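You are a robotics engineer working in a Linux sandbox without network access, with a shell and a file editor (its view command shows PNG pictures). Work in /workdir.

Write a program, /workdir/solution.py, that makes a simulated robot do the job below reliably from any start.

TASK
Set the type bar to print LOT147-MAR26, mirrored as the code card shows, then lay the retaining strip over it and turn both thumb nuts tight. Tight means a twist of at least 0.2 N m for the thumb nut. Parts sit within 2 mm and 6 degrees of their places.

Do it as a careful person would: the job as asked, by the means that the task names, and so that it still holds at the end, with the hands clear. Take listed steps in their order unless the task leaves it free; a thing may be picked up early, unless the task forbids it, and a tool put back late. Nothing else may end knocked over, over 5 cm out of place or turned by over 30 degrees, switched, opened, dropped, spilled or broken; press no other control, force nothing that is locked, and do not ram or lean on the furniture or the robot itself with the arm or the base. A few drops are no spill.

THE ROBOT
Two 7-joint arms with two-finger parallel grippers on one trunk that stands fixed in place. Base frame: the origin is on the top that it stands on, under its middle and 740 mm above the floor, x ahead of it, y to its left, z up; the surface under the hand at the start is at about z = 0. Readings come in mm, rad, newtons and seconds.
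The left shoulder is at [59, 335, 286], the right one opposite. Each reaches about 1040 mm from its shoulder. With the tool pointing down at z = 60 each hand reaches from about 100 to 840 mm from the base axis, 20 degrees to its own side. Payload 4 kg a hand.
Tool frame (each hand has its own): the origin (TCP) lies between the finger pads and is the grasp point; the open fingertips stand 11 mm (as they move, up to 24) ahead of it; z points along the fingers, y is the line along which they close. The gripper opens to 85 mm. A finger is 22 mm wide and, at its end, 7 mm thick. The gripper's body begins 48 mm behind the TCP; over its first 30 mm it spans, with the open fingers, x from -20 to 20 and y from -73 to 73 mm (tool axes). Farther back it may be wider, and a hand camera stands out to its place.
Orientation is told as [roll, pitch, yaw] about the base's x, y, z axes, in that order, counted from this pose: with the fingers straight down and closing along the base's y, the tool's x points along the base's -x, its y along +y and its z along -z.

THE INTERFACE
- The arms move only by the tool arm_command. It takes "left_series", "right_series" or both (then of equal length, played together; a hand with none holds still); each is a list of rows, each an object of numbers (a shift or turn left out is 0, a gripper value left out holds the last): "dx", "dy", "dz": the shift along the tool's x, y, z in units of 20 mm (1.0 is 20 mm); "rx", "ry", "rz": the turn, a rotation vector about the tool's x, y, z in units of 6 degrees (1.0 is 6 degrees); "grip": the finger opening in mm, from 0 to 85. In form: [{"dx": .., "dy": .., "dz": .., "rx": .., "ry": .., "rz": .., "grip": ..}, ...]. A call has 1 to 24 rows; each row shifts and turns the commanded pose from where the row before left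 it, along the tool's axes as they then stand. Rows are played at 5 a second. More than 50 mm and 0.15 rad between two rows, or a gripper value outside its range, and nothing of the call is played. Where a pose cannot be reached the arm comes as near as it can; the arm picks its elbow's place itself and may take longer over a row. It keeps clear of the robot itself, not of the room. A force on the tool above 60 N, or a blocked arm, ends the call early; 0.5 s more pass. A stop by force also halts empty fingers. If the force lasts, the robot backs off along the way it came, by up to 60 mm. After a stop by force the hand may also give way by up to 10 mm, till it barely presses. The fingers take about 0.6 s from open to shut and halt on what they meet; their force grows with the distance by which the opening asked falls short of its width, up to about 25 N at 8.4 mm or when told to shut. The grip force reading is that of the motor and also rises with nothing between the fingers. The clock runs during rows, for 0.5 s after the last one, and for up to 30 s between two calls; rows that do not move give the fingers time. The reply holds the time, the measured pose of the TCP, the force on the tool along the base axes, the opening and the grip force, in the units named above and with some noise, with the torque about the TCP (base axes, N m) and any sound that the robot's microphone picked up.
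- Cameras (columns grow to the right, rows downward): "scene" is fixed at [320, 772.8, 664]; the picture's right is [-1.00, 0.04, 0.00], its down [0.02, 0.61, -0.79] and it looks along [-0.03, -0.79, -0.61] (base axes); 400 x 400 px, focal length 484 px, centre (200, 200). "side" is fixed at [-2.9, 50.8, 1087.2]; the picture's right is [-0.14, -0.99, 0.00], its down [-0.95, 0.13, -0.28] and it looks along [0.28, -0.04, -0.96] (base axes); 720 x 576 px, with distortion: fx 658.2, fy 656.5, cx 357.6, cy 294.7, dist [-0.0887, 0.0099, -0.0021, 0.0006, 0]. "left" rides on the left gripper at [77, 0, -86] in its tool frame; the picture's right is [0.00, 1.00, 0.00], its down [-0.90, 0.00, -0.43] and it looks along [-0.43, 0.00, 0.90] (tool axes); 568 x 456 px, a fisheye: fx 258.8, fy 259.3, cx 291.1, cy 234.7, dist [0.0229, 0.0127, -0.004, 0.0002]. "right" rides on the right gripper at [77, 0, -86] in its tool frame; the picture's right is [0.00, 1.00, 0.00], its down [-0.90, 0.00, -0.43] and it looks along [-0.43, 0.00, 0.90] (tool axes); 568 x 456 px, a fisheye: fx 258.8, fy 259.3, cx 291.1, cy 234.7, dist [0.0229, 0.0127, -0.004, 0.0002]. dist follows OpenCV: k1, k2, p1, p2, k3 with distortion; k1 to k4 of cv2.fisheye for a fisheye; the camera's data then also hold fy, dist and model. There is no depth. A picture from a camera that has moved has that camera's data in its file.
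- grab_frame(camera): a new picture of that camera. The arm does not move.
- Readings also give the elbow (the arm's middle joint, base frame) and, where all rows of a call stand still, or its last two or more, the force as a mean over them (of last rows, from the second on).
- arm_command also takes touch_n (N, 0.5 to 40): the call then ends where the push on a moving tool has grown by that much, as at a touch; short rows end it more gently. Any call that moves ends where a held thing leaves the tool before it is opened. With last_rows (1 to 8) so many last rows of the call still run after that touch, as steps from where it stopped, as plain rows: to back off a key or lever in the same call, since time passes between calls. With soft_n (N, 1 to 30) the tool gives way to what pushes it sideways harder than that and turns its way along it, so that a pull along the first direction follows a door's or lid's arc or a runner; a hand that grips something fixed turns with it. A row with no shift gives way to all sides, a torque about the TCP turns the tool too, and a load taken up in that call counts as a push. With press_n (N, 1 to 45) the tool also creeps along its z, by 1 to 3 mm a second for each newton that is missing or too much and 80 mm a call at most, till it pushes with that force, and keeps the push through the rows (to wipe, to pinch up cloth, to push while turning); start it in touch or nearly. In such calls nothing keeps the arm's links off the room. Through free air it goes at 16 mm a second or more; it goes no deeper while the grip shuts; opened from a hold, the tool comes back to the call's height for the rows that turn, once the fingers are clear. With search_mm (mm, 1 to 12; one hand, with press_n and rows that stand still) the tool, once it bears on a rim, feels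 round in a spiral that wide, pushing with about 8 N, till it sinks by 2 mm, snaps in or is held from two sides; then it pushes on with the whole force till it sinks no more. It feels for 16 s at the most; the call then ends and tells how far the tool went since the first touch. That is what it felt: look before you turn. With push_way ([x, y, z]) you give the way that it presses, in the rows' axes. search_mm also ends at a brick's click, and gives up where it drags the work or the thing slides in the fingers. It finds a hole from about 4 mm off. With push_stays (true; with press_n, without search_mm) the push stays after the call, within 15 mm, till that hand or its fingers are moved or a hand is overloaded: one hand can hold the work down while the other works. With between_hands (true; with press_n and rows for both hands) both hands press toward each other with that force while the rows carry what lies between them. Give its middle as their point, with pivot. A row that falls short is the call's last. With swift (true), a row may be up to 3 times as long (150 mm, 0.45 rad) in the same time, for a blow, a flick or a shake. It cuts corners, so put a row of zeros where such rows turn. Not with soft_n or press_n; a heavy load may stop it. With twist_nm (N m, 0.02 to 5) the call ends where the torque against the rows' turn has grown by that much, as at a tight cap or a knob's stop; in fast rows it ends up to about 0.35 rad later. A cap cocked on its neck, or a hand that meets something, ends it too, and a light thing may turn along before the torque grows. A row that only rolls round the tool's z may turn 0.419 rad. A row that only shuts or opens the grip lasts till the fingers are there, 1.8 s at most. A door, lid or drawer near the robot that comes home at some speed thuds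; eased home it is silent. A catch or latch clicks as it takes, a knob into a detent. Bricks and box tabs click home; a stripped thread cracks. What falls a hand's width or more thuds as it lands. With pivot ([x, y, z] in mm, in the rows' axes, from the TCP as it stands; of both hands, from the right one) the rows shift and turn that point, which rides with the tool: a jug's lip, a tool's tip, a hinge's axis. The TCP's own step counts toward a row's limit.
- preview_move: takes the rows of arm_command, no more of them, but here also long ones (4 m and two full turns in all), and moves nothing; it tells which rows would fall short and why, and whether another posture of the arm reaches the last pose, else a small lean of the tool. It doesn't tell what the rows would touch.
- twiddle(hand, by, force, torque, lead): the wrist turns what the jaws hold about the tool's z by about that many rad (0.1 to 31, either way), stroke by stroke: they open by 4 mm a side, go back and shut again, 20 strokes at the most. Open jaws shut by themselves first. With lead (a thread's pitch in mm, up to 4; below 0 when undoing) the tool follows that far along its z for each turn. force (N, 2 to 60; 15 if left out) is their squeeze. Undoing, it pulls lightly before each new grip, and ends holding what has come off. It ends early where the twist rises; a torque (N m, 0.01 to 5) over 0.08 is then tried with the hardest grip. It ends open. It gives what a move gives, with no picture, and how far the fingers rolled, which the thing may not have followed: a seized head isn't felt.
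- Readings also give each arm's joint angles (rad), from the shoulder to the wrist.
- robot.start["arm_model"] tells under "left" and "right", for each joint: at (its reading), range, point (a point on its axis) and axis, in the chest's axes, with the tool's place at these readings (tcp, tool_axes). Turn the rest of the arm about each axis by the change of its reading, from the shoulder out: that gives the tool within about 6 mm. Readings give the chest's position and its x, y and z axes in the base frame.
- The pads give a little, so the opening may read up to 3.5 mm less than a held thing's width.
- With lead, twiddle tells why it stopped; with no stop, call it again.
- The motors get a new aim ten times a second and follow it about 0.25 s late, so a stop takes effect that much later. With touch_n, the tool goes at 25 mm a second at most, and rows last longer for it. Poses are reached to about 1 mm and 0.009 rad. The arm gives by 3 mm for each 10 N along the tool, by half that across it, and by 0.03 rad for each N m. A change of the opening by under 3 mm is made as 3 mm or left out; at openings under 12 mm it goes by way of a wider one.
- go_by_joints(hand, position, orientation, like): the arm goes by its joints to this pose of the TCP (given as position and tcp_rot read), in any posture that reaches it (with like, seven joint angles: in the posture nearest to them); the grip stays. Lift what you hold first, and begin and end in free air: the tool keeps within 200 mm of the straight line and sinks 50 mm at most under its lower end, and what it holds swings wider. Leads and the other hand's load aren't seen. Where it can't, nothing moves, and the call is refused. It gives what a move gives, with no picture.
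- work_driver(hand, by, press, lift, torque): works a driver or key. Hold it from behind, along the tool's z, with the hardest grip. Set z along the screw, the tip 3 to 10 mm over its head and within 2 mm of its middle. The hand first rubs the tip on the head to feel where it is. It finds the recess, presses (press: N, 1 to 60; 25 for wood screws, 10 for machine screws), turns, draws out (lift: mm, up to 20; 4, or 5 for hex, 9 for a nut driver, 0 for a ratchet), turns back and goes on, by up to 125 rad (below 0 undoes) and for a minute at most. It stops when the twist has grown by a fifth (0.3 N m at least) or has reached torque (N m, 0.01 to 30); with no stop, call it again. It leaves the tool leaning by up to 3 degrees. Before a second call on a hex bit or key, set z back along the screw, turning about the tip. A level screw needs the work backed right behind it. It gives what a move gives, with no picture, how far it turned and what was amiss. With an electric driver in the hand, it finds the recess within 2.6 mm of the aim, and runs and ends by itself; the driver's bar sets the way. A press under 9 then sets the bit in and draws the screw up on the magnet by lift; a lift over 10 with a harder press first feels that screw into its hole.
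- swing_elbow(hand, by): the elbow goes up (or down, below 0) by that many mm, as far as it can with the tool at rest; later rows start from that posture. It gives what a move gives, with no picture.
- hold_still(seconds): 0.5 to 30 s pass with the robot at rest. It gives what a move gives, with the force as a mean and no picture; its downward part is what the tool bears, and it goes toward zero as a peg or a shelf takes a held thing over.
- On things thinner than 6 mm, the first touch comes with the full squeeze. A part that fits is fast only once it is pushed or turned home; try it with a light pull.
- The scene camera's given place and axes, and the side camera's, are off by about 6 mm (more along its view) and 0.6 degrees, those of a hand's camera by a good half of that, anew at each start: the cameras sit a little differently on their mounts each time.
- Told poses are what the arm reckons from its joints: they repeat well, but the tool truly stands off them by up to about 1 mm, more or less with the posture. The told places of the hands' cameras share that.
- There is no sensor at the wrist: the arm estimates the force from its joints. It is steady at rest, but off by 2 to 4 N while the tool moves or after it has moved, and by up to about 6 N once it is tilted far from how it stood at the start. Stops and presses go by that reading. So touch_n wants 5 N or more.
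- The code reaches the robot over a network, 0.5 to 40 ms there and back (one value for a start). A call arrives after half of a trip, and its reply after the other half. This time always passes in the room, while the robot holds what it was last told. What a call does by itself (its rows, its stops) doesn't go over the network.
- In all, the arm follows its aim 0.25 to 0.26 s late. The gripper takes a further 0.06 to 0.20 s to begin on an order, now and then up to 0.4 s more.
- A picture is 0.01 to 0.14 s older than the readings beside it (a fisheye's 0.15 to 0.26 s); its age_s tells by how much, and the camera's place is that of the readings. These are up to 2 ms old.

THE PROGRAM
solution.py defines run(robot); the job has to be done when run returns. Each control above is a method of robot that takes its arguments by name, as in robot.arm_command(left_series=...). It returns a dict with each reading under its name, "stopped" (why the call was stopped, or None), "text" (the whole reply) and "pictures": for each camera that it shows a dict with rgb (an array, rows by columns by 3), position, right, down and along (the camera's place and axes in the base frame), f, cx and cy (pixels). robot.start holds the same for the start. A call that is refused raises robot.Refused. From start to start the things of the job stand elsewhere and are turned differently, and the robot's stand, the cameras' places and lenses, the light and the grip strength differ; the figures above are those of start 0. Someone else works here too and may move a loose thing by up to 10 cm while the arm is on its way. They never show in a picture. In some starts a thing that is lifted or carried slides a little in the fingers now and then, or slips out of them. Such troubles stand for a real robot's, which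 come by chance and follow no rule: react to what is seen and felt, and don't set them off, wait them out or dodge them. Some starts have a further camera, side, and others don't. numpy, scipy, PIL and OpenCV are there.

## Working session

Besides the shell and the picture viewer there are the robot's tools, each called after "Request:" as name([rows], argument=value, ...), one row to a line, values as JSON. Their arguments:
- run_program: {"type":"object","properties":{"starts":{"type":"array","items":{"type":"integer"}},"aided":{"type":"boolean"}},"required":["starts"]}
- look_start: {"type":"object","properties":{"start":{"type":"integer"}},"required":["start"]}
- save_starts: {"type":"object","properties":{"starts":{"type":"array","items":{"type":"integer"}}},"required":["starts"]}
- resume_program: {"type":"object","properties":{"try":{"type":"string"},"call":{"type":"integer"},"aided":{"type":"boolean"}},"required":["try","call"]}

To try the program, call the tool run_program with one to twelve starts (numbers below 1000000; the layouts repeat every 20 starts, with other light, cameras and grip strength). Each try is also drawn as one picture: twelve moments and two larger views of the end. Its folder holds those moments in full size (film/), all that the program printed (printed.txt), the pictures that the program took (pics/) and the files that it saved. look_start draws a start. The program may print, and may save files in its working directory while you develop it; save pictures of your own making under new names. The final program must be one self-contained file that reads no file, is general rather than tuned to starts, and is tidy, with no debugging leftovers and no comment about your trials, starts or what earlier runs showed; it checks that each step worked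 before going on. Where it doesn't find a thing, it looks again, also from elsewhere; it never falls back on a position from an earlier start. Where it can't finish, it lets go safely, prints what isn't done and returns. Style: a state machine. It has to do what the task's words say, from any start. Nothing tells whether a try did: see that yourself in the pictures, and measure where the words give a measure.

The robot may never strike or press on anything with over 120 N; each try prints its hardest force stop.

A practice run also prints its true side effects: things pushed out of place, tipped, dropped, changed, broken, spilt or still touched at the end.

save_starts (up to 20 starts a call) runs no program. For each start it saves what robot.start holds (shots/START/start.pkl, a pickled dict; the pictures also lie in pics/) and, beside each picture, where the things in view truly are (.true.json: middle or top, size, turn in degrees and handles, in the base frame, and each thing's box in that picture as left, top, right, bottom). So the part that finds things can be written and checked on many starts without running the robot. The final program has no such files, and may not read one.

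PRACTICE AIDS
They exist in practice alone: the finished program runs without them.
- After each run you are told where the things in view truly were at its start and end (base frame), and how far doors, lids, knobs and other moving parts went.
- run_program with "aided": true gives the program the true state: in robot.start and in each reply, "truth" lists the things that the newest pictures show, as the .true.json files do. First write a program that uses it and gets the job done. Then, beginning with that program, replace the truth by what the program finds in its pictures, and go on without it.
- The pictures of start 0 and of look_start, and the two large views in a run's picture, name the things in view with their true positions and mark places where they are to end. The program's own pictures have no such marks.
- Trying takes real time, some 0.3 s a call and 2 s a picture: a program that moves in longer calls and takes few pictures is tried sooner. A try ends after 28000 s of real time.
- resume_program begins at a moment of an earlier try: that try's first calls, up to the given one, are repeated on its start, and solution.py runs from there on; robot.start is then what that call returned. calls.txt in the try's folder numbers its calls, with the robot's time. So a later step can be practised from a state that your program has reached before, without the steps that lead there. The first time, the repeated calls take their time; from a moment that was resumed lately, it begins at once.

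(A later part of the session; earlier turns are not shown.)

```bash
cd /workdir && ls dev runs && grep -n "def tighten" -B2 -A70 solution.py | sed -n 1,140p
```

```text
dev:
ba.py
base.py
base2.py
cal1.py
d0.npy
e1.py
e2.py
e3.py
e4.py
e5.py
e6.py
e7.py
ed.py
edge.py
ex1.py
ex10.py
ex2.py
ex3.py
ex4.py
ex5.py
ex6.py
ex7.py
ex8.py
ex9.py
exd.py
exe.py
exf.py
exg.py
exk.py
exn.py
exs.py
geo.py
hook.py
lib.py
nutviews.pkl
sol.py
t1.py
t10.py
t11.py
t12.py
t13.py
t14.py
t15.py
t2.py
t20.py
t21.py
t22.py
t23.py
t24.py
t25.py
t3.py
t30.py
t31.py
t32.py
t33.py
t34.py
t35.py
t36.py
t37.py
t38.py
t39.py
t4.py
t40.py
t41.py
t42.py
t43.py
t44.py
t45.py
t46.py
t47.py
t5.py
t50.py
t51.py
t52.py
t53.py
t54.py
t55.py
t56.py
t57.py
t58.py
t59.py
t6.py
t60.py
t61.out
t61.py
t62.py
t63.py
t64.py
t7.py
t8.py
t9.py
tfall.py
tplan.py
vw.py
x004.npy

runs:
002_start3
003_start0
004_start0
005_start0
006_start0
007_start0
008_start0
009_start0
010_start0
011_start0
012_start20
012_start21
012_start22
012_start23
012_start24
012_start25
012_start26
012_start27
012_start28
012_start29
013_start42
014_start41
014_start42
014_start43
014_start48
015_start41
015_start44
015_start45
015_start46
015_start47
015_start49
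015_start50
015_start51
015_start52
015_start53
015_start54
015_start55
016_start49
016_start52
017_start52
018_start52
019_start52
020_start60
020_start61
020_start62
020_start63
021_start60
021_start63
021_start64
021_start66
022_start100
022_start101
022_start102
022_start103
022_start104
022_start105
022_start106
022_start107
022_start108
022_start109
023_start67
023_start68
023_start69
023_start70
024_start0
025_start68
026_start71
026_start72
026_start73
026_start74
027_start75
027_start76
027_start77
027_start78
028_start56
028_start57
028_start58
028_start59
028_start96
028_start99
029_start80
029_start81
029_start83
029_start87
031_start121
031_start128
031_start129
031_start141
031_start148
031_start149
031_start81
031_start85
031_start88
031_start89
034_start80
034_start83
035_start205
035_start207
035_start209
035_start215
035_start225
035_start238
036_start200
036_start201
036_start202
036_start203
036_start204
036_start206
036_start208
036_start210
036_start211
036_start212
036_start213
036_start214
037_start211
038_start300
038_start301
038_start302
038_start303
038_start304
038_start305
038_start306
038_start307
038_start308
038_start309
039_start310
039_start311
039_start312
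039_start313
039_start314
039_start315
039_start316
039_start317
039_start318
039_start319
1890-        return self.tighten
1891-
1892:    def tighten(self):
1893-        """Goes on with slow strokes till the nut has resisted with the full twist again and again."""
1894-        nut, start, proofs = self.part, self.arm.pose, 0
1895-        for _ in range(30):
1896-            proofs += self.nut_resists(start)
1897-            self.stroke(start, 4.5)
1898-            self.stroke(start, 4.5)
1899-            if proofs == TIGHT_PROOFS:
1900-                break
1901-        else:
1902-            self.doubts.append(f"the {nut.name} is not proved tight")
1903-        self.arm.move(line(start, start.raised(35.0), 15.0))
1904-        nut.place, nut.done = self.plan.target, True
1905-        return self.choose_part
1906-
1907-    def set_down(self):
1908-        """Stands the part on a free spot, from which it is taken anew."""
1909-        part, target = self.part, self.plan.target
1910-        self.travel(self.held.pose_for(target).raised(16.0))
1911-        self.arm.lower(10.0, 12.0)
1912-        self.let_go()
1913-        part.place, self.plan = target, None
1914-        if isinstance(part, Fallen):
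1915-            return self.survey if part.is_upright else self.turn_over
1916-        return self.find_part
1917-
1918-    def turn_over(self):
1919-        """Takes a fallen part with the hand tilted, to set it down in its next posture."""
1920-        turning = self.planner.turning(self.part)
1921-        if turning is None:
1922-            return self.pick_up
1923-        grasp, turned, plan = turning
1924-        self.take(grasp)
1925-        self.lift()
1926-        self.part, self.held, self.plan = turned, plan.grasp, plan
1927-        return self.set_down
1928-
1929-    # -------- states: troubles and the end
1930-
1931-    def holds_part(self):
1932-        return self.held is not None and abs(self.arm.grip(0.0) - self.held.width) < 4
1933-
1934-    def free_hand(self):
1935-        arm, self.held = self.arm, None
1936-        arm.grip(min(85.0, max(arm.opening, arm.value("gripper_width") + 8)))
1937-        arm.back_out(100.0)
1938-
1939-    def recover(self):
1940-        """Sets down what the hand still holds; else frees the hand and looks where things are now."""
1941-        arm = self.arm
1942-        if self.holds_part():
1943-            arm.back_out(arm.pose.p[2] + HOVER - self.held.place_at(*arm.measured()).p[2])
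1944-            self.plan = self.planner.to_spot(self.part, [self.held], arm) or Plan(0.0, self.held, self.part.place, False)
1945-            return self.set_down
1946-        self.free_hand()
1947-        return self.check_seat if self.plan is not None and self.plan.final else self.survey
1948-
1949-    def give_up(self):
1950-        """Lets go only of what has a support: a free spot, or else whatever lies below."""
1951-        with suppress(*self.failures):
1952-            if self.recover() == self.set_down:
1953-                self.set_down()
1954-        with suppress(*self.failures):
1955-            if self.holds_part():
1956-                self.arm.lower(self.arm.pose.p[2])
1957-            self.free_hand()
1958-        return self.finish()
1959-
1960-    def finish(self):
1961-        with suppress(*self.failures):
1962-            self.park()
```

```bash
cd /workdir && grep -n -i "twiddle\|twist" solution.py; ls runs/039* | head -30; cat dev/ex10.py; cat dev/base.py dev/base2.py
```

```text
640:WRIST_BEHIND, NEAREST, FARTHEST, MOST_TWIST = 309.5, 253.0, 718.0, 178.0
661:        self.swing_sense, self.twist_sense = (math.copysign(1.0, model["axis"][joint][2]) for joint in (0, 6))
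682:    def twist(self, pose):
688:        twist = self.twist(pose)
689:        return replace(pose, yaw=pose.yaw + wrapped(twist) - twist)
706:        return (NEAREST - slack < self.stretch(pose) < FARTHEST + slack and abs(self.twist(pose)) < MOST_TWIST + 5 * slack
724:                + max(0.0, (abs(self.twist(pose)) - 120) / 45) ** 2)
745:        last_joint = self.twist_sense * math.degrees(self.value("joint angles")[6])
746:        if not self.is_contorted and abs(self.twist(self.pose)) > 160 and abs(last_joint - self.twist(self.pose)) > 180:
828:        """Turns about the vertical by that angle, or till the twist has grown by that much. Tells whether it has."""
829:        return bool(self.play(line(self.pose, replace(self.pose, yaw=self.pose.yaw + by)), free=False, twist_nm=torque))
848:        swing, twist = math.radians(self.bearing(pose.p)), math.radians(np.clip(self.twist(pose), -150, 150))
849:        like = [self.swing_sense * swing, 0.2, 0.0, 1.7, 0.0, 1.25, self.twist_sense * twist]
852:                                                   orientation=[0.0, 0.0, wrapped(swing + twist + math.pi, 2 * math.pi)]))
1540:            if abs(arm.twist(grasp.pose)) < 45 and not self.scene.failures_near(grasp.pose) and self.has_room(fallen, grasp, fallen.place):
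1693:        """Whether a stroke meets the twist of a tight nut."""
1893:        """Goes on with slow strokes till the nut has resisted with the full twist again and again."""
runs/039_start310:
calls.txt
film
film.png
pics
printed.txt
solution.py

runs/039_start311:
calls.txt
film
film.png
pics
printed.txt
solution.py

runs/039_start312:
calls.txt
film
film.png
pics
printed.txt
solution.py

runs/039_start313:
calls.txt
film
film.png
pics
printed.txt

def run(robot):
    e=Ex2(robot); h='left'
    def yaw():
        r=robot.grab_frame(camera=h)
        return [t['yaw'] for t in r['truth'] if 'nut' in t['name'] and t['centre'][1]<-100]
    def show(tag):
        L=e.last
        print(tag,'yaw',yaw(),'hand',round(math.degrees(L[h+'_tcp_rot'][2]),1),'w',L[h+'_gripper_width'],L[h+'_grasp_force'],(L['stopped'] or '')[:40],L.get('fingers rolled'),L.get('strokes'))
    e.last=robot.hold_still(seconds=0.5); e.cmd[h]=e.pose(h)
    p0=e.pose(h)[0]; y0=math.degrees(e.last[h+'_tcp_rot'][2]); show('start')
    e.last=robot.arm_command(left_series=[{'grip':0}]); show('shut')
    e.last=robot.arm_command(left_series=[{'grip':33}]); show('open')
    def home(y=y0):
        e.cmd[h]=e.pose(h); e.mv(h,p0,down(y),still=2,grip=33)
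    for tq in (0.16,0.18,0.2,0.22,0.24,0.26):
        home(); e.last=robot.twiddle(hand=h,by=0.9,force=60,torque=tq,lead=1.0); show('tw%.2f'%tq)
    for rep in range(2):
        home(y0-60); e.last=robot.arm_command(left_series=[{'grip':0}]); e.cmd[h]=e.pose(h)
        e.mv(h,p0,down(y0),still=2); show('undo')
        for k in range(3):
            e.last=robot.arm_command(left_series=[{'grip':33}]); home(y0-30); e.last=robot.arm_command(left_series=[{'grip':0}]); e.cmd[h]=e.pose(h)
            if abs(wrap180(yaw()[0]-114))>45: break
            e.mv(h,p0,down(y0),still=2); show('undo')
        e.last=robot.arm_command(left_series=[{'grip':33}])
        for tq in (0.03,0.06,0.1,0.13,0.16,0.18,0.2,0.22):
            for k in range(3):
                home(); e.last=robot.twiddle(hand=h,by=0.9,force=60,torque=tq,lead=1.0); show('tw%.2f'%tq)
                if e.last['stopped']: break
def wrap180(a): return (a+180)%360-180
import math, time, pickle
import numpy as np, cv2
from scipy.spatial.transform import Rotation as Rot
R0=np.diag([-1.,1.,-1.])
def rot_of(rpy): return Rot.from_euler('xyz',rpy).as_matrix()@R0
def down(yaw,pitch=0,roll=0): return rot_of([0,0,math.radians(yaw)])@Rot.from_euler('xy',[roll,pitch],degrees=True).as_matrix()
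class Ex:
    def __init__(s,robot):
        s.r=robot; s.last=robot.start; s.n=0; s.log=[]
    def pose(s,h): return np.array(s.last[h+'_position']),rot_of(s.last[h+'_tcp_rot'])
    def rows(s,h,p,R,step=45.,astep=0.14,grip=None,frm=None):
        p0,Ra=frm or s.pose(h)
        rv=Rot.from_matrix(Ra.T@R).as_rotvec()
        n=max(1,math.ceil(np.linalg.norm(p-p0)/step),math.ceil(np.linalg.norm(rv)/astep))
        out=[]
        for i in range(n):
            Ri=Ra@Rot.from_rotvec(rv*i/n).as_matrix()
            d=Ri.T@(p-p0)/n/20; w=np.degrees(rv/n)/6
            row=dict(dx=d[0],dy=d[1],dz=d[2],rx=w[0],ry=w[1],rz=w[2])
            row={k:float(v) for k,v in row.items()}
            if grip is not None: row['grip']=float(grip)
            out.append(row)
        return out
    def go(s,h,p,R,step=45.,grip=None,verbose=True,**kw):
        p=np.array(p,float)
        rows=s.rows(h,p,R,step,grip=grip)
        for i in range(0,len(rows),24):
            t=time.time()
            s.last=s.r.arm_command(**{h+'_series':rows[i:i+24]},**kw)
            if s.last['stopped']: break
        q,Q=s.pose(h)
        if verbose: print(h,'go',p.round(1),'err',(q-p).round(2),np.degrees(Rot.from_matrix(Q@R.T).as_rotvec()).round(2),'q',s.last[h+'_joint angles'],'F',s.last[h+'_ft_force'],'w',s.last[h+'_gripper_width'],'t',s.last['time'],s.last['stopped'],list(s.last['pictures']),'rt %.1f'%(time.time()-t))
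    def grip(s,h,g):
        s.last=s.r.arm_command(**{h+'_series':[dict(grip=float(g))]})
        print('grip',g,s.last[h+'_gripper_width'],s.last[h+'_grasp_force'],s.last['time'])
    def snap(s,cam,tag=''):
        t=time.time()
        r=s.r.grab_frame(camera=cam)
        p=dict(r['pictures'][cam])
        if cam in('left','right'):
            p['tcp']=np.array(r.get(cam+'_position',s.last[cam+'_position'])); p['rpy']=np.array(r.get(cam+'_tcp_rot',s.last[cam+'_tcp_rot']))
        p['cam']=cam; p['tag']=tag; p['truth']=r.get('truth')
        pickle.dump(p,open(f'snap_{s.n:03d}.pkl','wb'))
        print('snap',s.n,cam,tag,'rt %.1f'%(time.time()-t), r.get('time')); s.n+=1
        return r
class Ex2(Ex):
    def __init__(s,robot):
        Ex.__init__(s,robot); s.cmd={h:s.pose(h) for h in('left','right')}
    def show(s,h,tag):
        L=s.last
        print(tag,L[h+'_position'],L[h+'_tcp_rot'],'F',L[h+'_ft_force'],'T',L[h+'_ft_torque'],'w',L[h+'_gripper_width'],L[h+'_grasp_force'],'t',L['time'],L['stopped'],{k:v for k,v in L.items() if not k.startswith(('left_','right_','chest','text','time','stopped','pictures','truth','left j','right j'))})
    def mv(s,h,p,R=None,step=45.,grip=None,still=0,tag=None,**kw):
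        p=np.array(p,float); R=s.cmd[h][1] if R is None else R
        rows=s.rows(h,p,R,step,grip=grip,frm=s.cmd[h])+[dict(dx=0.)]*still
        for i in range(0,len(rows),24):
            s.last=s.r.arm_command(**{h+'_series':rows[i:i+24]},**kw)
            if s.last['stopped']: break
        q,Q=s.pose(h)
        if any('out of reach' in k for k in s.last): print(s.last['text']); raise SystemExit
        if s.last['stopped']: s.cmd[h]=(np.r_[p[:2],q[2]],R)
        else: s.cmd[h]=(p+0.25*(q-p)*(np.linalg.norm(q-p)<1.2),R)
        if tag: s.show(h,tag)
    def raw(s,h,rows,tag,**kw):
        s.last=s.r.arm_command(**{h+'_series':rows},**kw); s.show(h,tag); s.cmd[h]=s.pose(h) if kw else s.cmd[h]
    def fine(s,h,p,R=None,tol=0.25):
        p=np.array(p,float)
        s.mv(h,p,R,still=2)
        for k in range(8):
            if np.abs(s.pose(h)[0]-p)[:2].max()<tol: break
            s.last=s.r.arm_command(**{h+'_series':[dict(dz=-.15)]}); s.cmd[h]=(s.cmd[h][0]+[0,0,3],s.cmd[h][1]); s.mv(h,p,still=2)
        s.show(h,'fine%d'%k)
    def true(s,h,name):
        r=s.snap(h,name)
        print('   TRUE',[(t['centre'],t['yaw'],t['tilt'],t['foot_top_z']) for t in r['truth'] if name in t['name']])
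```

```bash
cd /workdir && sed -n 1675,1715p solution.py; sed -n 1845,1892p solution.py; grep -n "TIGHT" solution.py; sed -n 730,860p solution.py
```

```text
    def sits_at(self, target):
        """Whether the part shows at that place, at a first or a second look."""
        pose, opening = self.plan.grasp.pose_for(target), self.plan.grasp.width + self.part.release_room
        looks = [pose.raised(45.0), replace(pose, p=pose.p + pose.axes @ [0.0, 30.0, -75.0])]
        for look in looks:
            with suppress(Trouble):
                if self.part.sits_at(self.view_from(look, opening), target):
                    return True
        return False

    def stroke(self, start, turn_a_row):
        """Turns the nut clockwise, by little enough for the fingers to pass the end slug, and goes back open."""
        nut, end = self.part, replace(start, yaw=start.yaw - self.part.swing)
        self.arm.move([start, 0.0, *line(start, end, turn=turn_a_row), end, NUT_WIDE + nut.release_room,
                       *line(end, start, turn=23.5)], free=False)

    def nut_resists(self, start):
        """Whether a stroke meets the twist of a tight nut."""
        nut, arm = self.part, self.arm
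        if abs(arm.grip(0.0) - NUT_WIDE) > 3.5:
            raise Trouble(f"the fingers did not close on the {nut.name}")
        resisted = arm.roll(-nut.swing, TIGHT_TORQUE)
        arm.move([NUT_WIDE + nut.release_room, *line(arm.pose, start), start, start])
        return resisted

    # -------- states: finding things

    def begin(self):
        for arm in self.arms:
            learn_colours(arm.view(self.robot.start["pictures"][arm.name]))
        self.use(self.arms[1])
        self.park()
        return self.survey

    def survey(self):
        """Looks over the whole table, each hand over its half."""
        views, self.plan = [], None
        for arm in sorted(self.arms, key=lambda arm: arm is not self.arm):
            self.use(arm)
            shift = 40.0 * (self.troubles % 3 - 1) if self.troubles else 0.0
        self.travel(self.held.pose_for(target).raised(HOVER - target.p[2]))
        view = self.look_in_hand(part.play, adopt=isinstance(part, Strip))
        if isinstance(part, Slug):
            shift = fit_bar(view, arm.bar, CODE.index(part.sign) + 2).p - arm.bar.p
            self.plan = replace(self.plan, target=Place(target.p + shift, target.yaw))
        return self.put_in

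    def put_in(self):
        """Lowers the part into its place, feeling for the way in where it meets a rim."""
        part, arm = self.part, self.arm
        seated = self.held.pose_for(self.plan.target)
        above = part.rim - part.seat + 4
        arm.go(seated.raised(above), step=10.0)
        touched = arm.lower(0.0, above + 3)
        if touched and arm.pose.p[2] - seated.p[2] > part.seat_doubt:
            arm.feel_in(8, 3)
        if abs(arm.pose.p[2] - seated.p[2]) > part.seat_doubt + 2:
            raise Trouble(f"the {part.name} did not go in")
        if isinstance(part, Nut):
            return self.run_down
        self.let_go()
        return self.check_seat

    def check_seat(self):
        """Looks whether the part sits in its place. A nut that does is taken again to be run down."""
        part, target = self.part, self.plan.target
        if not self.sits_at(target):
            self.count_trouble(f"the {part.name} is not in its place")
            return self.survey
        if isinstance(part, Nut):
            seated = self.plan.grasp.pose_for(target)
            self.travel(seated.raised(16.0))
            if self.arm.lower(16.0):
                raise Trouble(f"the fingers touched something beside the {part.name}")
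            return self.run_down
        part.place, part.done = target, True
        return self.choose_part

    def run_down(self):
        """Turns the nut down its free thread, with the hand following it."""
        nut, self.held = self.part, None
        free_thread, sink = nut.seat - BAR_TOP - STRIP_THICK, THREAD_PITCH * nut.swing / 360
        start = Pose(np.r_[self.arm.pose.p[:2], self.plan.grasp.pose_for(self.plan.target).p[2]], self.arm.pose.yaw)
        for count in range(1, math.ceil(free_thread / sink) + 3):
            self.stroke(start.raised(-min(count * sink, free_thread)), 23.5)
        return self.tighten

    def tighten(self):
1571:TIGHT_TORQUE, TIGHT_PROOFS = 0.2, 6
1697:        resisted = arm.roll(-nut.swing, TIGHT_TORQUE)
1899:            if proofs == TIGHT_PROOFS:
            if isinstance(pose, Pose):
                shift = (pose.p - p) @ axes / 20
                turn = Rotation.from_matrix(axes.T @ pose.axes).as_rotvec(degrees=True) / 6
                rows.append({key: round(float(v), 5) for key, v in zip(("dx", "dy", "dz", "rx", "ry", "rz"), [*shift, *turn])})
                p, axes = pose.p, pose.axes
            else:
                rows.append({"grip": float(pose)})
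        return rows

    def take_over(self, reading):
        """Accepts a reply after which the commanded pose is the measured one."""
        self.reading = reading
        self.tcp, self.axes = p, axes = self.measured()
        yaw = math.degrees(math.atan2(-axes[0, 1], axes[1, 1]))
        self.pose = self.wound(Pose(p, yaw, math.degrees(math.atan2(axes[2, 0], -axes[2, 2]))))
        last_joint = self.twist_sense * math.degrees(self.value("joint angles")[6])
        if not self.is_contorted and abs(self.twist(self.pose)) > 160 and abs(last_joint - self.twist(self.pose)) > 180:
            self.pose = replace(self.pose, yaw=self.pose.yaw + math.copysign(360.0, last_joint))

    def pose_reached(self):
        """The commanded pose, set right by the measured shift and turn."""
        p, axes = self.measured()
        turn = axes @ self.pose.axes.T
        return Pose(p, self.pose.yaw + math.degrees(math.atan2(turn[1, 0], turn[0, 0])), self.pose.tilt)

    def play(self, steps, opening=None, free=True, **guards):
        """Moves through poses and openings. Gives the reason where the robot stopped early, else None."""
        tilted = not guards and any(isinstance(step, Pose) and abs(step.tilt) > 20 for step in steps)
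        count = 3 if tilted else 24
        for first in range(0, len(steps), count):
            part = steps[first:first + count]
            rows = self.rows(part)
            if opening is not None and first == 0:
                rows[0]["grip"] = self.opening = float(opening)
            reading = self.robot.arm_command(**{f"{self.name}_series": rows}, **guards)
            self.opening = next((step for step in reversed(part) if not isinstance(step, Pose)), self.opening)
            if any("out of reach" in key for key in reading):
                self.take_over(reading)
                self.unreached.append(self.pose)
                raise Trouble(f"the {self.name} hand could not reach its aim")
            if reading["stopped"]:
                self.take_over(reading)
                return reading["stopped"]
            self.reading = reading
            self.pose = next((step for step in reversed(part) if isinstance(step, Pose)), self.pose)
            self.tcp, self.axes = self.pose.p, self.pose.axes
            if free and not guards:
                self.keep_elbow_up()
        if free:
            p, axes = self.measured()
            self.tcp = self.tcp + 0.3 * (p - self.tcp)
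            self.axes = self.axes @ Rotation.from_rotvec(0.3 * Rotation.from_matrix(self.axes.T @ axes).as_rotvec()).as_matrix()
        return None

    def keep_elbow_up(self):
        """Left to itself the elbow may sink and swing out wide."""
        off = self.value("elbow") - self.shoulder - self.elbow(self.pose)
        if off[2] < -40 and self.side * self.value("elbow")[1] > WIDEST_ELBOW:
            self.reading = self.robot.swing_elbow(hand=self.name, by=-float(off[2]))

    def clear_elbow(self):
        """An elbow that has swung inward would be in the other arm's way."""
        for _ in range(2):
            if apart(self.value("elbow"), self.shoulder + self.elbow(self.pose)) > 60:
                self.reading = self.robot.swing_elbow(hand=self.name, by=100.0)

    def move(self, steps, opening=None, free=True):
        stopped = self.play(steps, opening, free)
        if stopped:
            raise Trouble(f"the {self.name} hand was stopped: {stopped}")

    def go(self, pose, opening=None, step=45.0):
        """Straight to a pose, to rest there."""
        self.move(line(self.pose, pose, step) + [pose] * 2, opening)

    def back_out(self, height):
        """Goes up to that height. Where the arm has just fallen short, it also draws back from its limit."""
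        is_stuck = self.has_failed_near(self.pose) and self.pose.p[2] > 70
        if is_stuck and self.is_contorted:
            with suppress(Trouble):
                self.go(self.pose.at_least(SWING_HEIGHT), step=15.0)
            self.straighten(SWING_HEIGHT / 2)
        above = self.pose.at_least(height)
        self.go(above.toward(self.at_ease, 0.2) if is_stuck else above, step=15.0)

    def lower(self, quick, slow=0.0, force=6.0):
        """Goes down by quick, then more gently by slow, till it touches. Tells whether it did."""
        start, turn = self.pose, self.pose.raised(-quick)
        steps = (line(start, turn, 5.0) if quick > 0 else []) + (line(turn, turn.raised(-slow), 2.0) if slow > 0 else [])
        stopped = self.play(steps, touch_n=force)
        if stopped and "force on the tool changed" not in stopped:
            raise Trouble(f"the {self.name} hand was stopped: {stopped}")
        if stopped:
            self.pose = start.raised(self.tcp[2] - start.p[2])
            self.tcp, self.axes = self.pose.p, self.pose.axes
        return bool(stopped)

    def roll(self, by, torque):
        """Turns about the vertical by that angle, or till the twist has grown by that much. Tells whether it has."""
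        return bool(self.play(line(self.pose, replace(self.pose, yaw=self.pose.yaw + by)), free=False, twist_nm=torque))

    def feel_in(self, force, width):
        """Presses straight down and feels round for the hole under what the hand holds."""
        way = [float(v) for v in -UP @ self.axes]
        self.take_over(self.robot.arm_command(**{f"{self.name}_series": [STILL] * 2}, press_n=force,
                                              search_mm=width, push_way=way))

    @property
    def is_contorted(self):
        """Whether shoulder or wrist is turned half round, which leaves the arm little room to swing."""
        joints = self.value("joint angles")
        return joints[1] < -0.08 or abs(joints[4]) > 2.0 or joints[5] < 0.0

    def straighten(self, least_height=SWING_HEIGHT):
        """Brings a contorted arm into its usual posture, if the hand is high enough to swing about."""
        if not self.is_contorted or self.pose.p[2] < least_height:
            return
        pose = self.eased(self.wound(Pose(self.pose.p, self.pose.yaw).at_least(SWING_HEIGHT)))
        swing, twist = math.radians(self.bearing(pose.p)), math.radians(np.clip(self.twist(pose), -150, 150))
        like = [self.swing_sense * swing, 0.2, 0.0, 1.7, 0.0, 1.25, self.twist_sense * twist]
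        with suppress(self.robot.Refused):
            self.take_over(self.robot.go_by_joints(hand=self.name, position=pose.p.tolist(), like=like,
                                                   orientation=[0.0, 0.0, wrapped(swing + twist + math.pi, 2 * math.pi)]))

    def grip(self, opening):
        """Opens or shuts the fingers and gives the width at which they stand."""
        self.move([opening], free=False)
        return self.value("gripper_width")

    def view(self, picture=None):
        picture = picture or self.robot.grab_frame(camera=self.name)["pictures"][self.name]
```

```bash
cd /workdir && cat runs/037_start211/printed.txt | cut -c1-220 | head -120; ls runs/037_start211 runs/017_start52 runs/018_start52 runs/019_start52 runs/024_start0
```

```text
start yaw [114.0] hand 124.7 w 32.9 0.0  None None
shut yaw [114.0] hand 124.7 w 25.7 22.9  None None
open yaw [114.0] hand 124.7 w 32.9 0.1  None None
tw0.16 yaw [114.0] hand 123.4 w 38.8 0.1 the twist at the wrist rose to the torqu 0.017 3
tw0.18 yaw [114.0] hand 73.2 w 38.8 0.1  0.908 1
tw0.20 yaw [114.0] hand 74.1 w 38.8 0.1  0.908 2
tw0.22 yaw [113.0] hand 71.0 w 39.1 0.1  0.908 2
tw0.24 yaw [113.0] hand 103.9 w 38.8 0.0  0.908 2
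tw0.26 yaw [113.0] hand 73.1 w 38.8 0.0  0.908 1
undo yaw [113.0] hand 124.5 w 25.7 22.6  None None
undo yaw [113.0] hand 124.6 w 25.7 22.7  None None
undo yaw [114.0] hand 124.7 w 25.7 22.8  None None
undo yaw [114.0] hand 124.4 w 25.7 22.7  None None
tw0.03 yaw [114.0] hand 125.1 w 38.8 0.0 the twist at the wrist rose to the torqu 0.0 2
tw0.06 yaw [114.0] hand 124.7 w 38.8 0.0 the twist at the wrist rose to the torqu 0.0 2
tw0.10 yaw [114.0] hand 125.0 w 38.8 0.0 the twist at the wrist rose to the torqu 0.0 2
tw0.13 yaw [113.0] hand 71.5 w 39.1 0.0  0.908 2
tw0.13 yaw [113.0] hand 124.0 w 38.8 0.0 the twist at the wrist rose to the torqu 0.035 2
tw0.16 yaw [113.0] hand 73.3 w 38.8 0.1  0.908 2
tw0.16 yaw [113.0] hand 72.8 w 38.8 0.0  0.908 2
tw0.16 yaw [113.0] hand 122.3 w 38.8 0.0 the twist at the wrist rose to the torqu 0.035 2
tw0.18 yaw [113.0] hand 124.2 w 38.8 0.0 the twist at the wrist rose to the torqu 0.035 2
tw0.20 yaw [113.0] hand 119.2 w 38.8 0.1 the twist at the wrist rose to the torqu 0.017 2
tw0.22 yaw [112.0] hand 73.0 w 38.8 0.0  0.908 1
tw0.22 yaw [112.0] hand 72.8 w 38.8 0.1  0.908 1
tw0.22 yaw [112.0] hand 73.0 w 38.8 0.0  0.908 1
undo yaw [112.0] hand 124.5 w 25.7 22.7  None None
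undo yaw [112.0] hand 124.6 w 25.7 23.2  None None
undo yaw [112.0] hand 124.5 w 25.7 22.4  None None
undo yaw [113.0] hand 124.5 w 25.7 22.8  None None
tw0.03 yaw [113.0] hand 124.7 w 38.8 0.1 the twist at the wrist rose to the torqu 0.0 2
tw0.06 yaw [113.0] hand 124.2 w 38.8 0.1 the twist at the wrist rose to the torqu 0.017 2
tw0.10 yaw [113.0] hand 124.3 w 38.8 0.0 the twist at the wrist rose to the torqu 0.017 2
tw0.13 yaw [113.0] hand 122.8 w 38.8 0.0 the twist at the wrist rose to the torqu 0.017 2
tw0.16 yaw [113.0] hand 122.9 w 38.8 0.0 the twist at the wrist rose to the torqu 0.017 2
tw0.18 yaw [112.0] hand 71.2 w 38.8 0.0  0.908 2
tw0.18 yaw [112.0] hand 72.8 w 38.8 0.0  0.908 1
tw0.18 yaw [112.0] hand 73.2 w 38.8 0.0  0.908 1
tw0.20 yaw [111.0] hand 70.6 w 38.8 0.0  0.908 2
tw0.20 yaw [111.0] hand 118.9 w 38.8 0.1 the twist at the wrist rose to the torqu 0.035 2
tw0.22 yaw [111.0] hand 73.1 w 38.8 0.0  0.908 1
tw0.22 yaw [111.0] hand 70.4 w 38.8 0.0  0.908 2
tw0.22 yaw [111.0] hand 116.8 w 38.8 0.1 the twist at the wrist rose to the torqu 0.035 2
runs/017_start52:
calls.txt
film
film.png
printed.txt
solution.py

runs/018_start52:
calls.txt
film
film.png
printed.txt
solution.py

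runs/019_start52:
calls.txt
film
film.png
pics
printed.txt
solution.py

runs/024_start0:
calls.txt
film
film.png
log.txt
pics
printed.txt
solution.py
view_000.pkl
view_001.pkl
view_002.pkl
view_003.pkl
view_004.pkl
view_005.pkl

runs/037_start211:
calls.txt
film
film.png
pics
printed.txt
solution.py
```

```bash
cd /workdir && for r in 017_start52 018_start52 019_start52; do echo "=== $r"; sed -n '/^def run/,$p' runs/$r/solution.py | cut -c1-200; cut -c1-230 runs/$r/printed.txt | head -70; done
```

```text
=== 017_start52
def run(robot):
    r=robot.start
    def pose(r): return np.array(r[H+'_position']),Rotation.from_euler('xyz',r[H+'_tcp_rot']).as_matrix()@TD
    p0,R0=pose(r)
    def cmd(rows,**k): return robot.arm_command(**{H+'_series':rows},**k)
    def ang(r): return Rotation.from_matrix(R0.T@pose(r)[1]).as_rotvec(degrees=True)[2]
    def back(r):
        r=cmd([{'grip':33}])
        p,R=pose(r); a=Rotation.from_matrix(R.T@R0).as_rotvec(degrees=True); d=(p0-p)@R
        n=max(1,math.ceil(abs(a[2])/20))
        r=cmd([{'rz':float(a[2]/6/n)}]*n+[{'dx':0}])
        p,R=pose(r); a=Rotation.from_matrix(R.T@R0).as_rotvec(degrees=True); d=(p0-p)@R
        return cmd([dict(zip(('dx','dy','dz','rx','ry','rz'),map(float,[*d/20*0.7,*a/6*0.7])))])
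    print(p0,r[H+'_gripper_width'])
    for grip in (0,33):
      for step,n in ((2.8,24),(8,8),(22,3)):
        out=[]
        for th in ((0.12,0.16,0.19,0.22,0.25,0.3) if grip==0 else (0.04,0.08,0.12)):
            cmd([{'grip':grip}])
            r=cmd([{'rz':step/6}]*n,twist_nm=th)
            out.append((th,round(ang(r)) if r['stopped'] else '-'))
            back(r)
        print('grip',grip,'step',step,out)
    for k in range(2):
        cmd([{'grip':0}])
        out=[]
        for i in range(12):
            r=cmd([{'rz':(3 if i else 0)/6}]+[{'dx':0}]*5)
            out.append(r[H+'_ft_torque'][2])
        print('static',out)
        r=back(r)
        print('open',[cmd([{'dx':0}]*5)[H+'_ft_torque'][2] for i in range(6)])
    print(r['text'])
[ 265.1 -173.1   69.8] 32.9
grip 0 step 2.8 [(0.12, 1), (0.16, 14), (0.19, 2), (0.22, 41), (0.25, 21), (0.3, '-')]
grip 0 step 8 [(0.12, 1), (0.16, 1), (0.19, 4), (0.22, 20), (0.25, 24), (0.3, 43)]
grip 0 step 22 [(0.12, 0), (0.16, 3), (0.19, 21), (0.22, 20), (0.25, 23), (0.3, '-')]
grip 33 step 2.8 [(0.04, '-'), (0.08, 5), (0.12, 23)]
grip 33 step 8 [(0.04, 2), (0.08, '-'), (0.12, '-')]
grip 33 step 22 [(0.04, 10), (0.08, 37), (0.12, 32)]
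static [0.0, 0.15, 0.19, 0.13, 0.17, 0.12, 0.12, 0.22, 0.25, 0.31, 0.23, 0.33]
open [0.27, 0.28, 0.28, 0.28, 0.28, 0.29]
static [0.4, 0.28, 0.28, 0.28, 0.23, 0.12, 0.12, 0.09, 0.23, 0.23, -0.01, 0.17]
open [0.17, 0.17, 0.18, 0.17, 0.17, 0.17]
time: 496.2
left_position: [391.4, 519.8, 330.6]
left_tcp_rot: [-0.002, -0.002, 3.138]
left_ft_force: [0.9, 2.5, -1.3]
left_ft_torque: [-0.52, 0.25, 0.1]
left_gripper_width: 60.5
left_grasp_force: 0.1
left_joint angles: [0.136, 0.206, 0.82, 1.609, -0.15, 1.393, 0.705]
left_elbow: [150.8, 325.0, 697.1]
right_position: [265.1, -173.9, 70.2]
right_tcp_rot: [0.006, -0.004, -0.961]
right_ft_force: [-0.5, 2.0, 0.9]
right_ft_torque: [-0.27, -0.18, 0.18]
right_gripper_width: 33.6
right_grasp_force: 0.0
right_joint angles: [-0.157, 0.717, -1.164, 2.41, 1.105, 0.747, 0.319]
right_elbow: [326.9, -382.1, 607.1]
right joints allow a turn about the tool's z of: [5.934, -3.142]
chest position: [-0.2, -0.1, 285.7]
chest axes: [[1.0, 0.0, 0.0], [0.0, 1.0, 0.0], [0.0, 0.0, 1.0]]
=== 018_start52
def run(robot):
    r=robot.start
    def pose(r): return np.array(r[H+'_position']),Rotation.from_euler('xyz',r[H+'_tcp_rot']).as_matrix()@TD
    p0,R0=pose(r); p0=p0-[0,0.5,1.2]
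    def cmd(rows,**k): return robot.arm_command(**{H+'_series':rows},**k)
    def ang(r): return Rotation.from_matrix(R0.T@pose(r)[1]).as_rotvec(degrees=True)[2]
    def back(r):
        r=cmd([{'grip':33}])
        p,R=pose(r); a=Rotation.from_matrix(R.T@R0).as_rotvec(degrees=True); d=(p0-p)@R
        n=max(1,math.ceil(abs(a[2])/20))
        r=cmd([{'rz':float(a[2]/6/n)}]*n+[{'dx':0}])
        p,R=pose(r); a=Rotation.from_matrix(R.T@R0).as_rotvec(degrees=True); d=(p0-p)@R
        return cmd([dict(zip(('dx','dy','dz','rx','ry','rz'),map(float,[*d/20*0.9,*a/6*0.7])))])
    back(r)
    for key,sg in (('dx',1),('dx',-1),('dz',-1)):
        r=cmd([{'grip':0},{'dx':0},{'dx':0}])
        f0=np.array(r[H+'_ft_force'])
        out=[]
        for i in range(6 if key=='dx' else 6):
            r=cmd([{key:sg*(1.5 if key=='dx' else 2.0)/20}])
            out.append((np.round((np.array(r[H+'_ft_force'])-f0)@R0,1).tolist(),np.round((pose(r)[0]-p0)@R0,1)[0 if key=='dx' else 2].item(),(r['stopped'] or '')[:30]))
        print(key,sg,out)
        print('  rest',[np.round((np.array(cmd([{'dx':0}]*3)[H+'_ft_force'])-f0)@R0,1).tolist() for i in range(3)])
        back(r); back(r)
    for grip in (0,33):
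        out=[]
        for th in ((0.15,0.2,0.25,0.3,0.35) if grip==0 else (0.03,0.06,0.1,0.15)):
            hit=0
            for k in range(8):
                cmd([{'grip':grip}])
                r=cmd([{'rz':8/6}]*4,twist_nm=th)
                hit+=bool(r['stopped'])
                back(r)
            out.append((th,hit))
        print('grip',grip,out)
dx 1 [([-2.1, 1.3, 0.4], 0.4, ''), ([-5.6, 0.3, 0.8], 0.6, ''), ([-8.7, 1.6, 0.2], 0.6, ''), ([-10.6, 1.2, 0.0], 0.8, ''), ([-11.4, 2.0, 1.4], 2.8, ''), ([-11.6, 2.4, 2.3], 3.7, '')]
  rest [[-11.6, 2.3, 2.2], [-11.6, 2.4, 2.3], [-11.3, 2.2, 2.3]]
dx -1 [([2.6, -1.5, -0.4], -0.1, ''), ([4.6, -0.8, 0.8], -0.1, ''), ([8.3, -1.7, 0.7], -0.3, ''), ([9.8, -1.4, 0.6], -0.4, ''), ([11.2, -3.1, -0.0], -1.9, ''), ([11.7, -2.4, -0.0], -2.8, '')]
  rest [[11.8, -2.5, -0.2], [11.6, -2.5, -0.3], [11.6, -2.3, 0.1]]
dz -1 [([1.0, 1.5, 7.8], -0.5, ''), ([0.8, 2.3, 13.3], -1.3, ''), ([1.0, 1.7, 13.7], -3.2, ''), ([-0.0, 1.8, 11.9], -5.3, ''), ([0.2, 1.6, 0.1], -10.3, 'stopped in row 1 (right hand):'), ([-1.4, 1.2, 1.3], -12.3, '')]
  rest [[-1.4, 1.2, 1.3], [-1.3, 1.2, 1.3], [-1.4, 1.2, 1.3]]
grip 0 [(0.15, 6), (0.2, 6), (0.25, 3), (0.3, 0), (0.35, 0)]
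grip 33 [(0.03, 4), (0.06, 5), (0.1, 2), (0.15, 0)]
=== 019_start52
def run(robot):
    r=robot.start
    def pose(r): return np.array(r[H+'_position']),Rotation.from_euler('xyz',r[H+'_tcp_rot']).as_matrix()@TD
    p0,R0=pose(r); print(p0,r[H+'_gripper_width']); p0=np.array([265.1,-173.6,68.6])
    def cmd(rows,**k): return robot.arm_command(**{H+'_series':rows},**k)
    def back(r,off=(0,0,0),rx=0):
        r=cmd([{'grip':33+2*abs(off[1])}])
        R1=R0@Rotation.from_euler('x',rx,degrees=True).as_matrix()
        p,R=pose(r); a=Rotation.from_matrix(R.T@R0).as_rotvec(degrees=True)
        n=max(1,math.ceil(abs(a[2])/20))
        r=cmd([{'rz':float(a[2]/6/n)}]*n+[{'dx':0}])
        p,R=pose(r); a=Rotation.from_matrix(R.T@R0).as_rotvec(degrees=True); d=(p0+R0@np.array(off,float)-p)@R
        return cmd([dict(zip(('dx','dy','dz','rx','ry','rz'),map(float,[*d/20*0.9,*a/6*0.7])))])
    def yaw():
        return [t['yaw'] for t in robot.grab_frame(camera=H)['truth'] if 'nut' in t['name'] and t['centre'][2]>30][0]
    print('start',yaw())
    for f in (2,2,2,5,5,10,10,15,15,20,60):
        r=robot.twiddle(hand=H,by=1.0,force=f,torque=0.07 if f<60 else 0.5)
        print('twiddle',f,yaw(),r['fingers rolled'],r['strokes'],(r['stopped'] or '')[:40]); back(r)
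    def strokes(name,n,step,cnt,off=(0,0,0),**k):
        out=[]; r=back(cmd([{'dx':0}]),off)
        for i in range(n):
            cmd([{'grip':0}])
            r=cmd([{'rz':step/6}]*cnt,pivot=[float(-o) for o in off],**k) if any(off[:2]) else cmd([{'rz':step/6}]*cnt,**k)
            F=np.round(np.array(r[H+'_ft_force'])@pose(r)[1]).tolist(); w=r[H+'_gripper_width']
            back(r,off)
            if i%2: out.append(yaw())
        print(name,out,F,w,r['stopped'])
    strokes('normal',12,23,3)
    strokes('slow',6,2.8,24)
    strokes('swift',4,23,3,swift=True)
    strokes('high',4,8,8,(0,0,-3))
    strokes('low',4,8,8,(0,0,1.5))
    strokes('y+3',4,8,8,(0,3,0))
    strokes('y+5',4,8,8,(0,5,0))
    strokes('x+9',4,6,8,(9,0,0))
    strokes('x+12',4,6,8,(12,0,0))
    strokes('x-12',4,6,8,(-12,0,0))
    strokes('normal',4,8,8)
[ 265.6 -172.9   70. ] 32.9
start 157.0
twiddle 2 100.0 0.995 1 
twiddle 2 43.0 0.995 1 
twiddle 2 4.0 0.541 2 the twist at the wrist rose to the torqu
twiddle 5 2.0 0.0 2 the twist at the wrist rose to the torqu
twiddle 5 2.0 0.0 2 the twist at the wrist rose to the torqu
twiddle 10 2.0 0.017 2 the twist at the wrist rose to the torqu
twiddle 10 2.0 0.0 2 the twist at the wrist rose to the torqu
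twiddle 15 2.0 0.0 2 the twist at the wrist rose to the torqu
twiddle 15 2.0 0.0 2 the twist at the wrist rose to the torqu
twiddle 20 2.0 0.0 2 the twist at the wrist rose to the torqu
twiddle 60 -11.0 0.995 1 
normal [-16.0, -18.0, -18.0, -19.0, -19.0, -19.0] [0.0, -2.0, -0.0] 25.5 None
slow [-20.0, -21.0, -22.0] [0.0, -1.0, -0.0] 25.5 None
swift [-22.0, -22.0] [0.0, -1.0, -1.0] 25.5 None
high [-23.0, -23.0] [0.0, -1.0, -0.0] 25.5 None
low [-24.0, -25.0] [1.0, 1.0, -1.0] 25.9 None
y+3 [-25.0, -26.0] [-2.0, -9.0, -1.0] 25.9 None
y+5 [-26.0, -26.0] [-2.0, -13.0, -2.0] 25.9 None
x+9 [-26.0, -22.0] [-4.0, -13.0, -1.0] 25.5 None
x+12 [-23.0, -23.0] [2.0, -2.0, 0.0] 0.0 stopped in row 8 (right hand): the held thing left the tool; the commanded pose is now the measured one
x-12 [-21.0, -23.0] [-0.0, -0.0, -0.0] 0.0 stopped in row 6 (right hand): the held thing left the tool; the commanded pose is now the measured one
normal [-11.0, -12.0] [3.0, -1.0, -1.0] 25.5 None
```

```bash
cd /workdir && cat mk.sh; wc -l src/*; for f in dev/exn.py dev/hook.py; do echo "=== $f"; cat $f | cut -c1-220; done; sed -n 1568,1600p solution.py
```

```text
#!/bin/bash
cd /workdir
if [ "$1" = final ]; then cat src/[a-y]_*.py > solution.py; else cat src/[a-y]_*.py dev/hook.py $1 > solution.py; fi
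mkdir -p /tmp/chk; cd /tmp/chk; PYTHONDONTWRITEBYTECODE=1 PYTHONPATH=$PYTHONPATH:/workdir python -c "import solution" && wc -l /workdir/solution.py; date
   182 src/a_head.py
   453 src/b_vision.py
   226 src/c_arm.py
   328 src/d_parts.py
   204 src/e_scene.py
   172 src/f_plan.py
   404 src/g_job.py
  1969 total
=== dev/exn.py


_begin = Job.begin


def _b(self):
    self.scene.steps = [self.scene.strip] + self.scene.nuts
    return _begin(self)


Job.begin = _b


def _strokes(self, start, count):
    nut, arm = self.part, self.arm
    for _ in range(count):
        start = start.raised(-THREAD_PITCH * nut.swing / 360).at_least(self.lowest)
        end = replace(start, yaw=start.yaw - nut.swing)
        arm.move([0.0], free=False)
        r0 = (arm.value("ft_force"), arm.value("ft_torque")[2], arm.value("gripper_width"), arm.value("grasp_force"))
        arm.move([*line(start, end, turn=23.5), end], free=False)
        r1 = (arm.value("ft_force"), arm.value("ft_torque")[2], arm.value("gripper_width"), round(arm.pose_reached().yaw - end.yaw, 1))
        snd = {k: v for k, v in arm.reading.items() if "sound" in k}
        arm.move([NUT_WIDE + nut.release_room, *line(end, start, turn=23.5)], free=False)
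        tr = self.robot.grab_frame(camera=arm.name).get("truth") or []
        tr = [(t["centre"], t["yaw"], t.get("tilt")) for t in tr if "nut" in t["name"] and apart(t["centre"], start.p) < 20]
        log("   S", round(start.p[2], 1), r0, r1, "open", arm.value("ft_torque")[2], tr, snd)
    return start


Job.strokes = _strokes
=== dev/hook.py


# ---- development hook
import pickle as _pickle, time as _time
_count = [0]
_tag = [""]
_truth = [None]
_elbows = []


def _view(self, picture=None):
    truth = self.robot.start.get("truth")
    if picture is None:
        reply = self.robot.grab_frame(camera=self.name)
        picture, truth = reply["pictures"][self.name], reply.get("truth")
    _truth[0] = truth
    tcp, tool = self.measured()
    pic = dict(picture)
    pic["rgb"] = cv2.imencode(".png", np.asarray(picture["rgb"]))[1]
    _pickle.dump(dict(picture=pic, arm=self.name, tcp=tcp, tool=tool, opening=self.value("gripper_width"), truth=truth,
                      tag=_tag[0], mount=self.eye.mount.copy(), wood=self.eye.wood, paper=self.eye.paper,
                      time=self.reading["time"]), open(f"view_{_count[0]:03d}.pkl", "wb"))
    _count[0] += 1
    return View(picture, self.eye, tcp, tool, self.value("gripper_width"))


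Arm.view = _view
_log = open("log.txt", "w")


def log(*a):
    print(*a, file=_log, flush=True)


def _f(x, n=1):
    if isinstance(x, Place):
        return f"{np.round(x.p, n).tolist()}@{x.yaw:.{n}f}"
    if isinstance(x, Pose):
        return f"{np.round(x.p, n).tolist()}@{x.yaw:.{n}f}" + (f"t{x.tilt:.0f}" if abs(x.tilt) > 1 else "")
    return str(x)


_NAMES = dict(zip('LOT147-MAR2635F', 'letter l,letter o,letter t,figure one,figure four,figure seven,dash,letter m,letter a,letter r,figure two,figure six,figure three,figure five,letter f'.split(',')))


def _true(part):
    if isinstance(part, Fallen):
        return [(t["name"], t["centre"], t["yaw"], t.get("tilt")) for t in _truth[0] or [] if apart(t["centre"], part.place.p) < 30]
    key = _NAMES[part.sign] + " slug" if isinstance(part, Slug) else "retaining strip" if isinstance(part, Strip) else "nut"
    return [(t["centre"], t["yaw"], t.get("tilt")) for t in _truth[0] or [] if key in t["name"]]


class _Spy:
    def __init__(self, robot):
        self._r, self.start, self.Refused, self.n = robot, robot.start, robot.Refused, 0

    def __getattr__(self, name):
        def call(**kw):
            self.n += 1
            r = getattr(self._r, name)(**kw)
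            if name == "grab_frame" and self.n < 6:
                log("grab keys", list(r))
            if name != "grab_frame":
                h = kw.get("hand") or ("left" if "left_series" in kw else "right")
                extra = {k: v for k, v in r.items() if not k.startswith(("left_", "right_", "chest", "text", "time", "stopped", "pictures", "truth")) and "joints allow" not in k and "head pan" not in k}
                q = r[h + "_joint angles"]
                _elbows.append((h[0], *r[h + "_elbow"], *r[h + "_position"]))
                if name == "swing_elbow":
                    log("      swing", kw, r[h + "_elbow"], r[h + "_position"], r["text"][:0 if len(_elbows) > 400 else 200].replace("\n", "|"))
                if r["stopped"] or extra or name == "go_by_joints" or max(abs(q[0]), abs(q[2]), abs(q[6])) > 2.9 or r[h + "_elbow"][2] < 400:
                    log("      call", self.n, name, h[0], r[h + "_position"], "F", r[h + "_ft_force"], "w", r[h + "_gripper_width"], (r["stopped"] or "").replace("the force on the tool changed by as much as was asked; th
                        ("q", q, r[h + "_elbow"]) if max(abs(q[0]), abs(q[2]), abs(q[6])) > 2.9 or r[h + "_elbow"][2] < 500 else "")
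            return r
        return call


def _wrap(name):
    inner = getattr(Job, name)

    def state(self):
        _tag[0] = name + ":" + (self.part.name if self.part else "")
        n0, v0, c0 = self.robot.n, _count[0], _time.process_time()
        before = self.held
        try:
            return inner(self)
        except Exception as e:
            log("   !!", repr(e) if isinstance(e, Trouble) else __import__("traceback").format_exc()[-700:])
            raise
        finally:
            more = ""
            if name == "calibrate":
                more = [(a.name, np.round(a.eye.mount * [1, 1, 1, 57.3, 57.3, 57.3], 2).tolist(), _f(a.bar, 2)) for a in self.arms]
            if name == "survey":
                more = f"bar {_f(self.scene.bar)} strip {_f(self.scene.strip.place)} nuts {[_f(n.place) for n in self.scene.nuts]} specks {len(self.scene.specks)}"
            if name in ("search", "search_bar"):
                more = "".join(s for s, p in self.scene.slugs.items() if p.place is not None) + f" specks {len(self.scene.specks)} lumps {[np.round(l[:2]).tolist() for l in self.scene.lumps]}"
            if name in ("find_part", "check_seat"):
                more = f"{_f(self.part.place)} true {_true(self.part)}"
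            if name in ("examine_lump", "examine_nut", "set_down", "turn_over") and isinstance(self.part, Fallen):
                more = f"{self.part.posture.leans} {_f(self.part.place)} {_f(self.arm.pose)} q {self.arm.value('joint angles')} true {_true(self.part)}"
            if name == "tighten":
                more = "".join(_proofs); _proofs.clear()
                self.arm.view(); more += f" true {_true(self.part)}"
            if name == "pick_up" and self.plan:
                more = f"{_f(self.plan.grasp.pose)} final {self.plan.final} w {self.arm.value('gripper_width')}"
            log(f"{n0} v{v0} t{self.arm.reading['time']:.0f} c{_time.process_time() - c0:.0f}", self.arm.name[0], _tag[0], more)
    state.__name__ = name
    setattr(Job, name, state)


_proofs = []


def _spy(owner, name, tell):
    inner = getattr(owner, name) if not isinstance(owner, dict) else owner[name]

    def outer(*a, **k):
        r = inner(*a, **k)
        tell(r, *a)
        return r
    if isinstance(owner, dict):
        owner[name] = outer
    else:
        setattr(owner, name, outer)


for _c in (Slug, Strip, Nut):
    _spy(_c, "find_in_hand", lambda r, s, v, e: log(f"      in hand exp {_f(e)} moved {r and np.round((r.p - e.p) @ v.tool, 2).tolist()} {r and round(wrapped(r.yaw - e.yaw), 1)} true {_true(s)}"))
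    _spy(_c, "sits_at", lambda r, s, v, e: log(f"      sits {r} target {_f(e)} seen {_f(s.find_near(v, e))}"))
_spy(Job, "nut_resists", lambda r, *a: _proofs.append("X" if r else "."))
_spy(globals(), "unevenness", lambda r, *a: log(f"      unevenness {r:.3f}"))
_spy(globals(), "fit_silhouette", lambda r, *a: log(f"      silhouette {r[0]:.2f} {r[1]} {_f(r[2])}"))
_spy(globals(), "fit_strip", lambda r, *a: log(f"      strip {_f(r[0])} {np.round(r[1], 1)} {r[2]:.2f}"))
for _name in "recover survey calibrate search search_bar examine_lump examine_nut find_part pick_up carry put_in check_seat set_down turn_over run_down tighten give_up finish".split():
    _wrap(_name)


def run(robot):
    Job(_Spy(robot)).run()
    log("elbows right min y", min((e for e in _elbows if e[0] == "r"), key=lambda e: e[2]), "left max y", max((e for e in _elbows if e[0] == "l"), key=lambda e: e[2]))

# ---------------------------------------------------------------- the job

MOST_TROUBLES = 24
TIGHT_TORQUE, TIGHT_PROOFS = 0.2, 6


class Job:
    """The state machine. Each state is a method that gives the next state, or None at the end."""

    def __init__(self, robot):
        self.robot = robot
        self.failures = (Trouble, robot.Refused, ValueError, cv2.error)
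        self.arms = [Arm(name, robot) for name in ("left", "right")]
        self.scene = Scene(self.arms)
        self.planner = Planner(self.scene)
        self.arm, self.part, self.plan, self.held = self.arms[0], None, None, None
        self.troubles, self.doubts = 0, []

    def run(self):
        state = self.begin
        while state is not None:
            try:
                state = self.give_up() if self.troubles > MOST_TROUBLES else state()
            except self.failures as trouble:
                self.count_trouble(trouble)
                state = self.recover

    def count_trouble(self, what):
        print(what)
        self.troubles += 1
        if self.part is not None:
            self.part.troubles += 1
```

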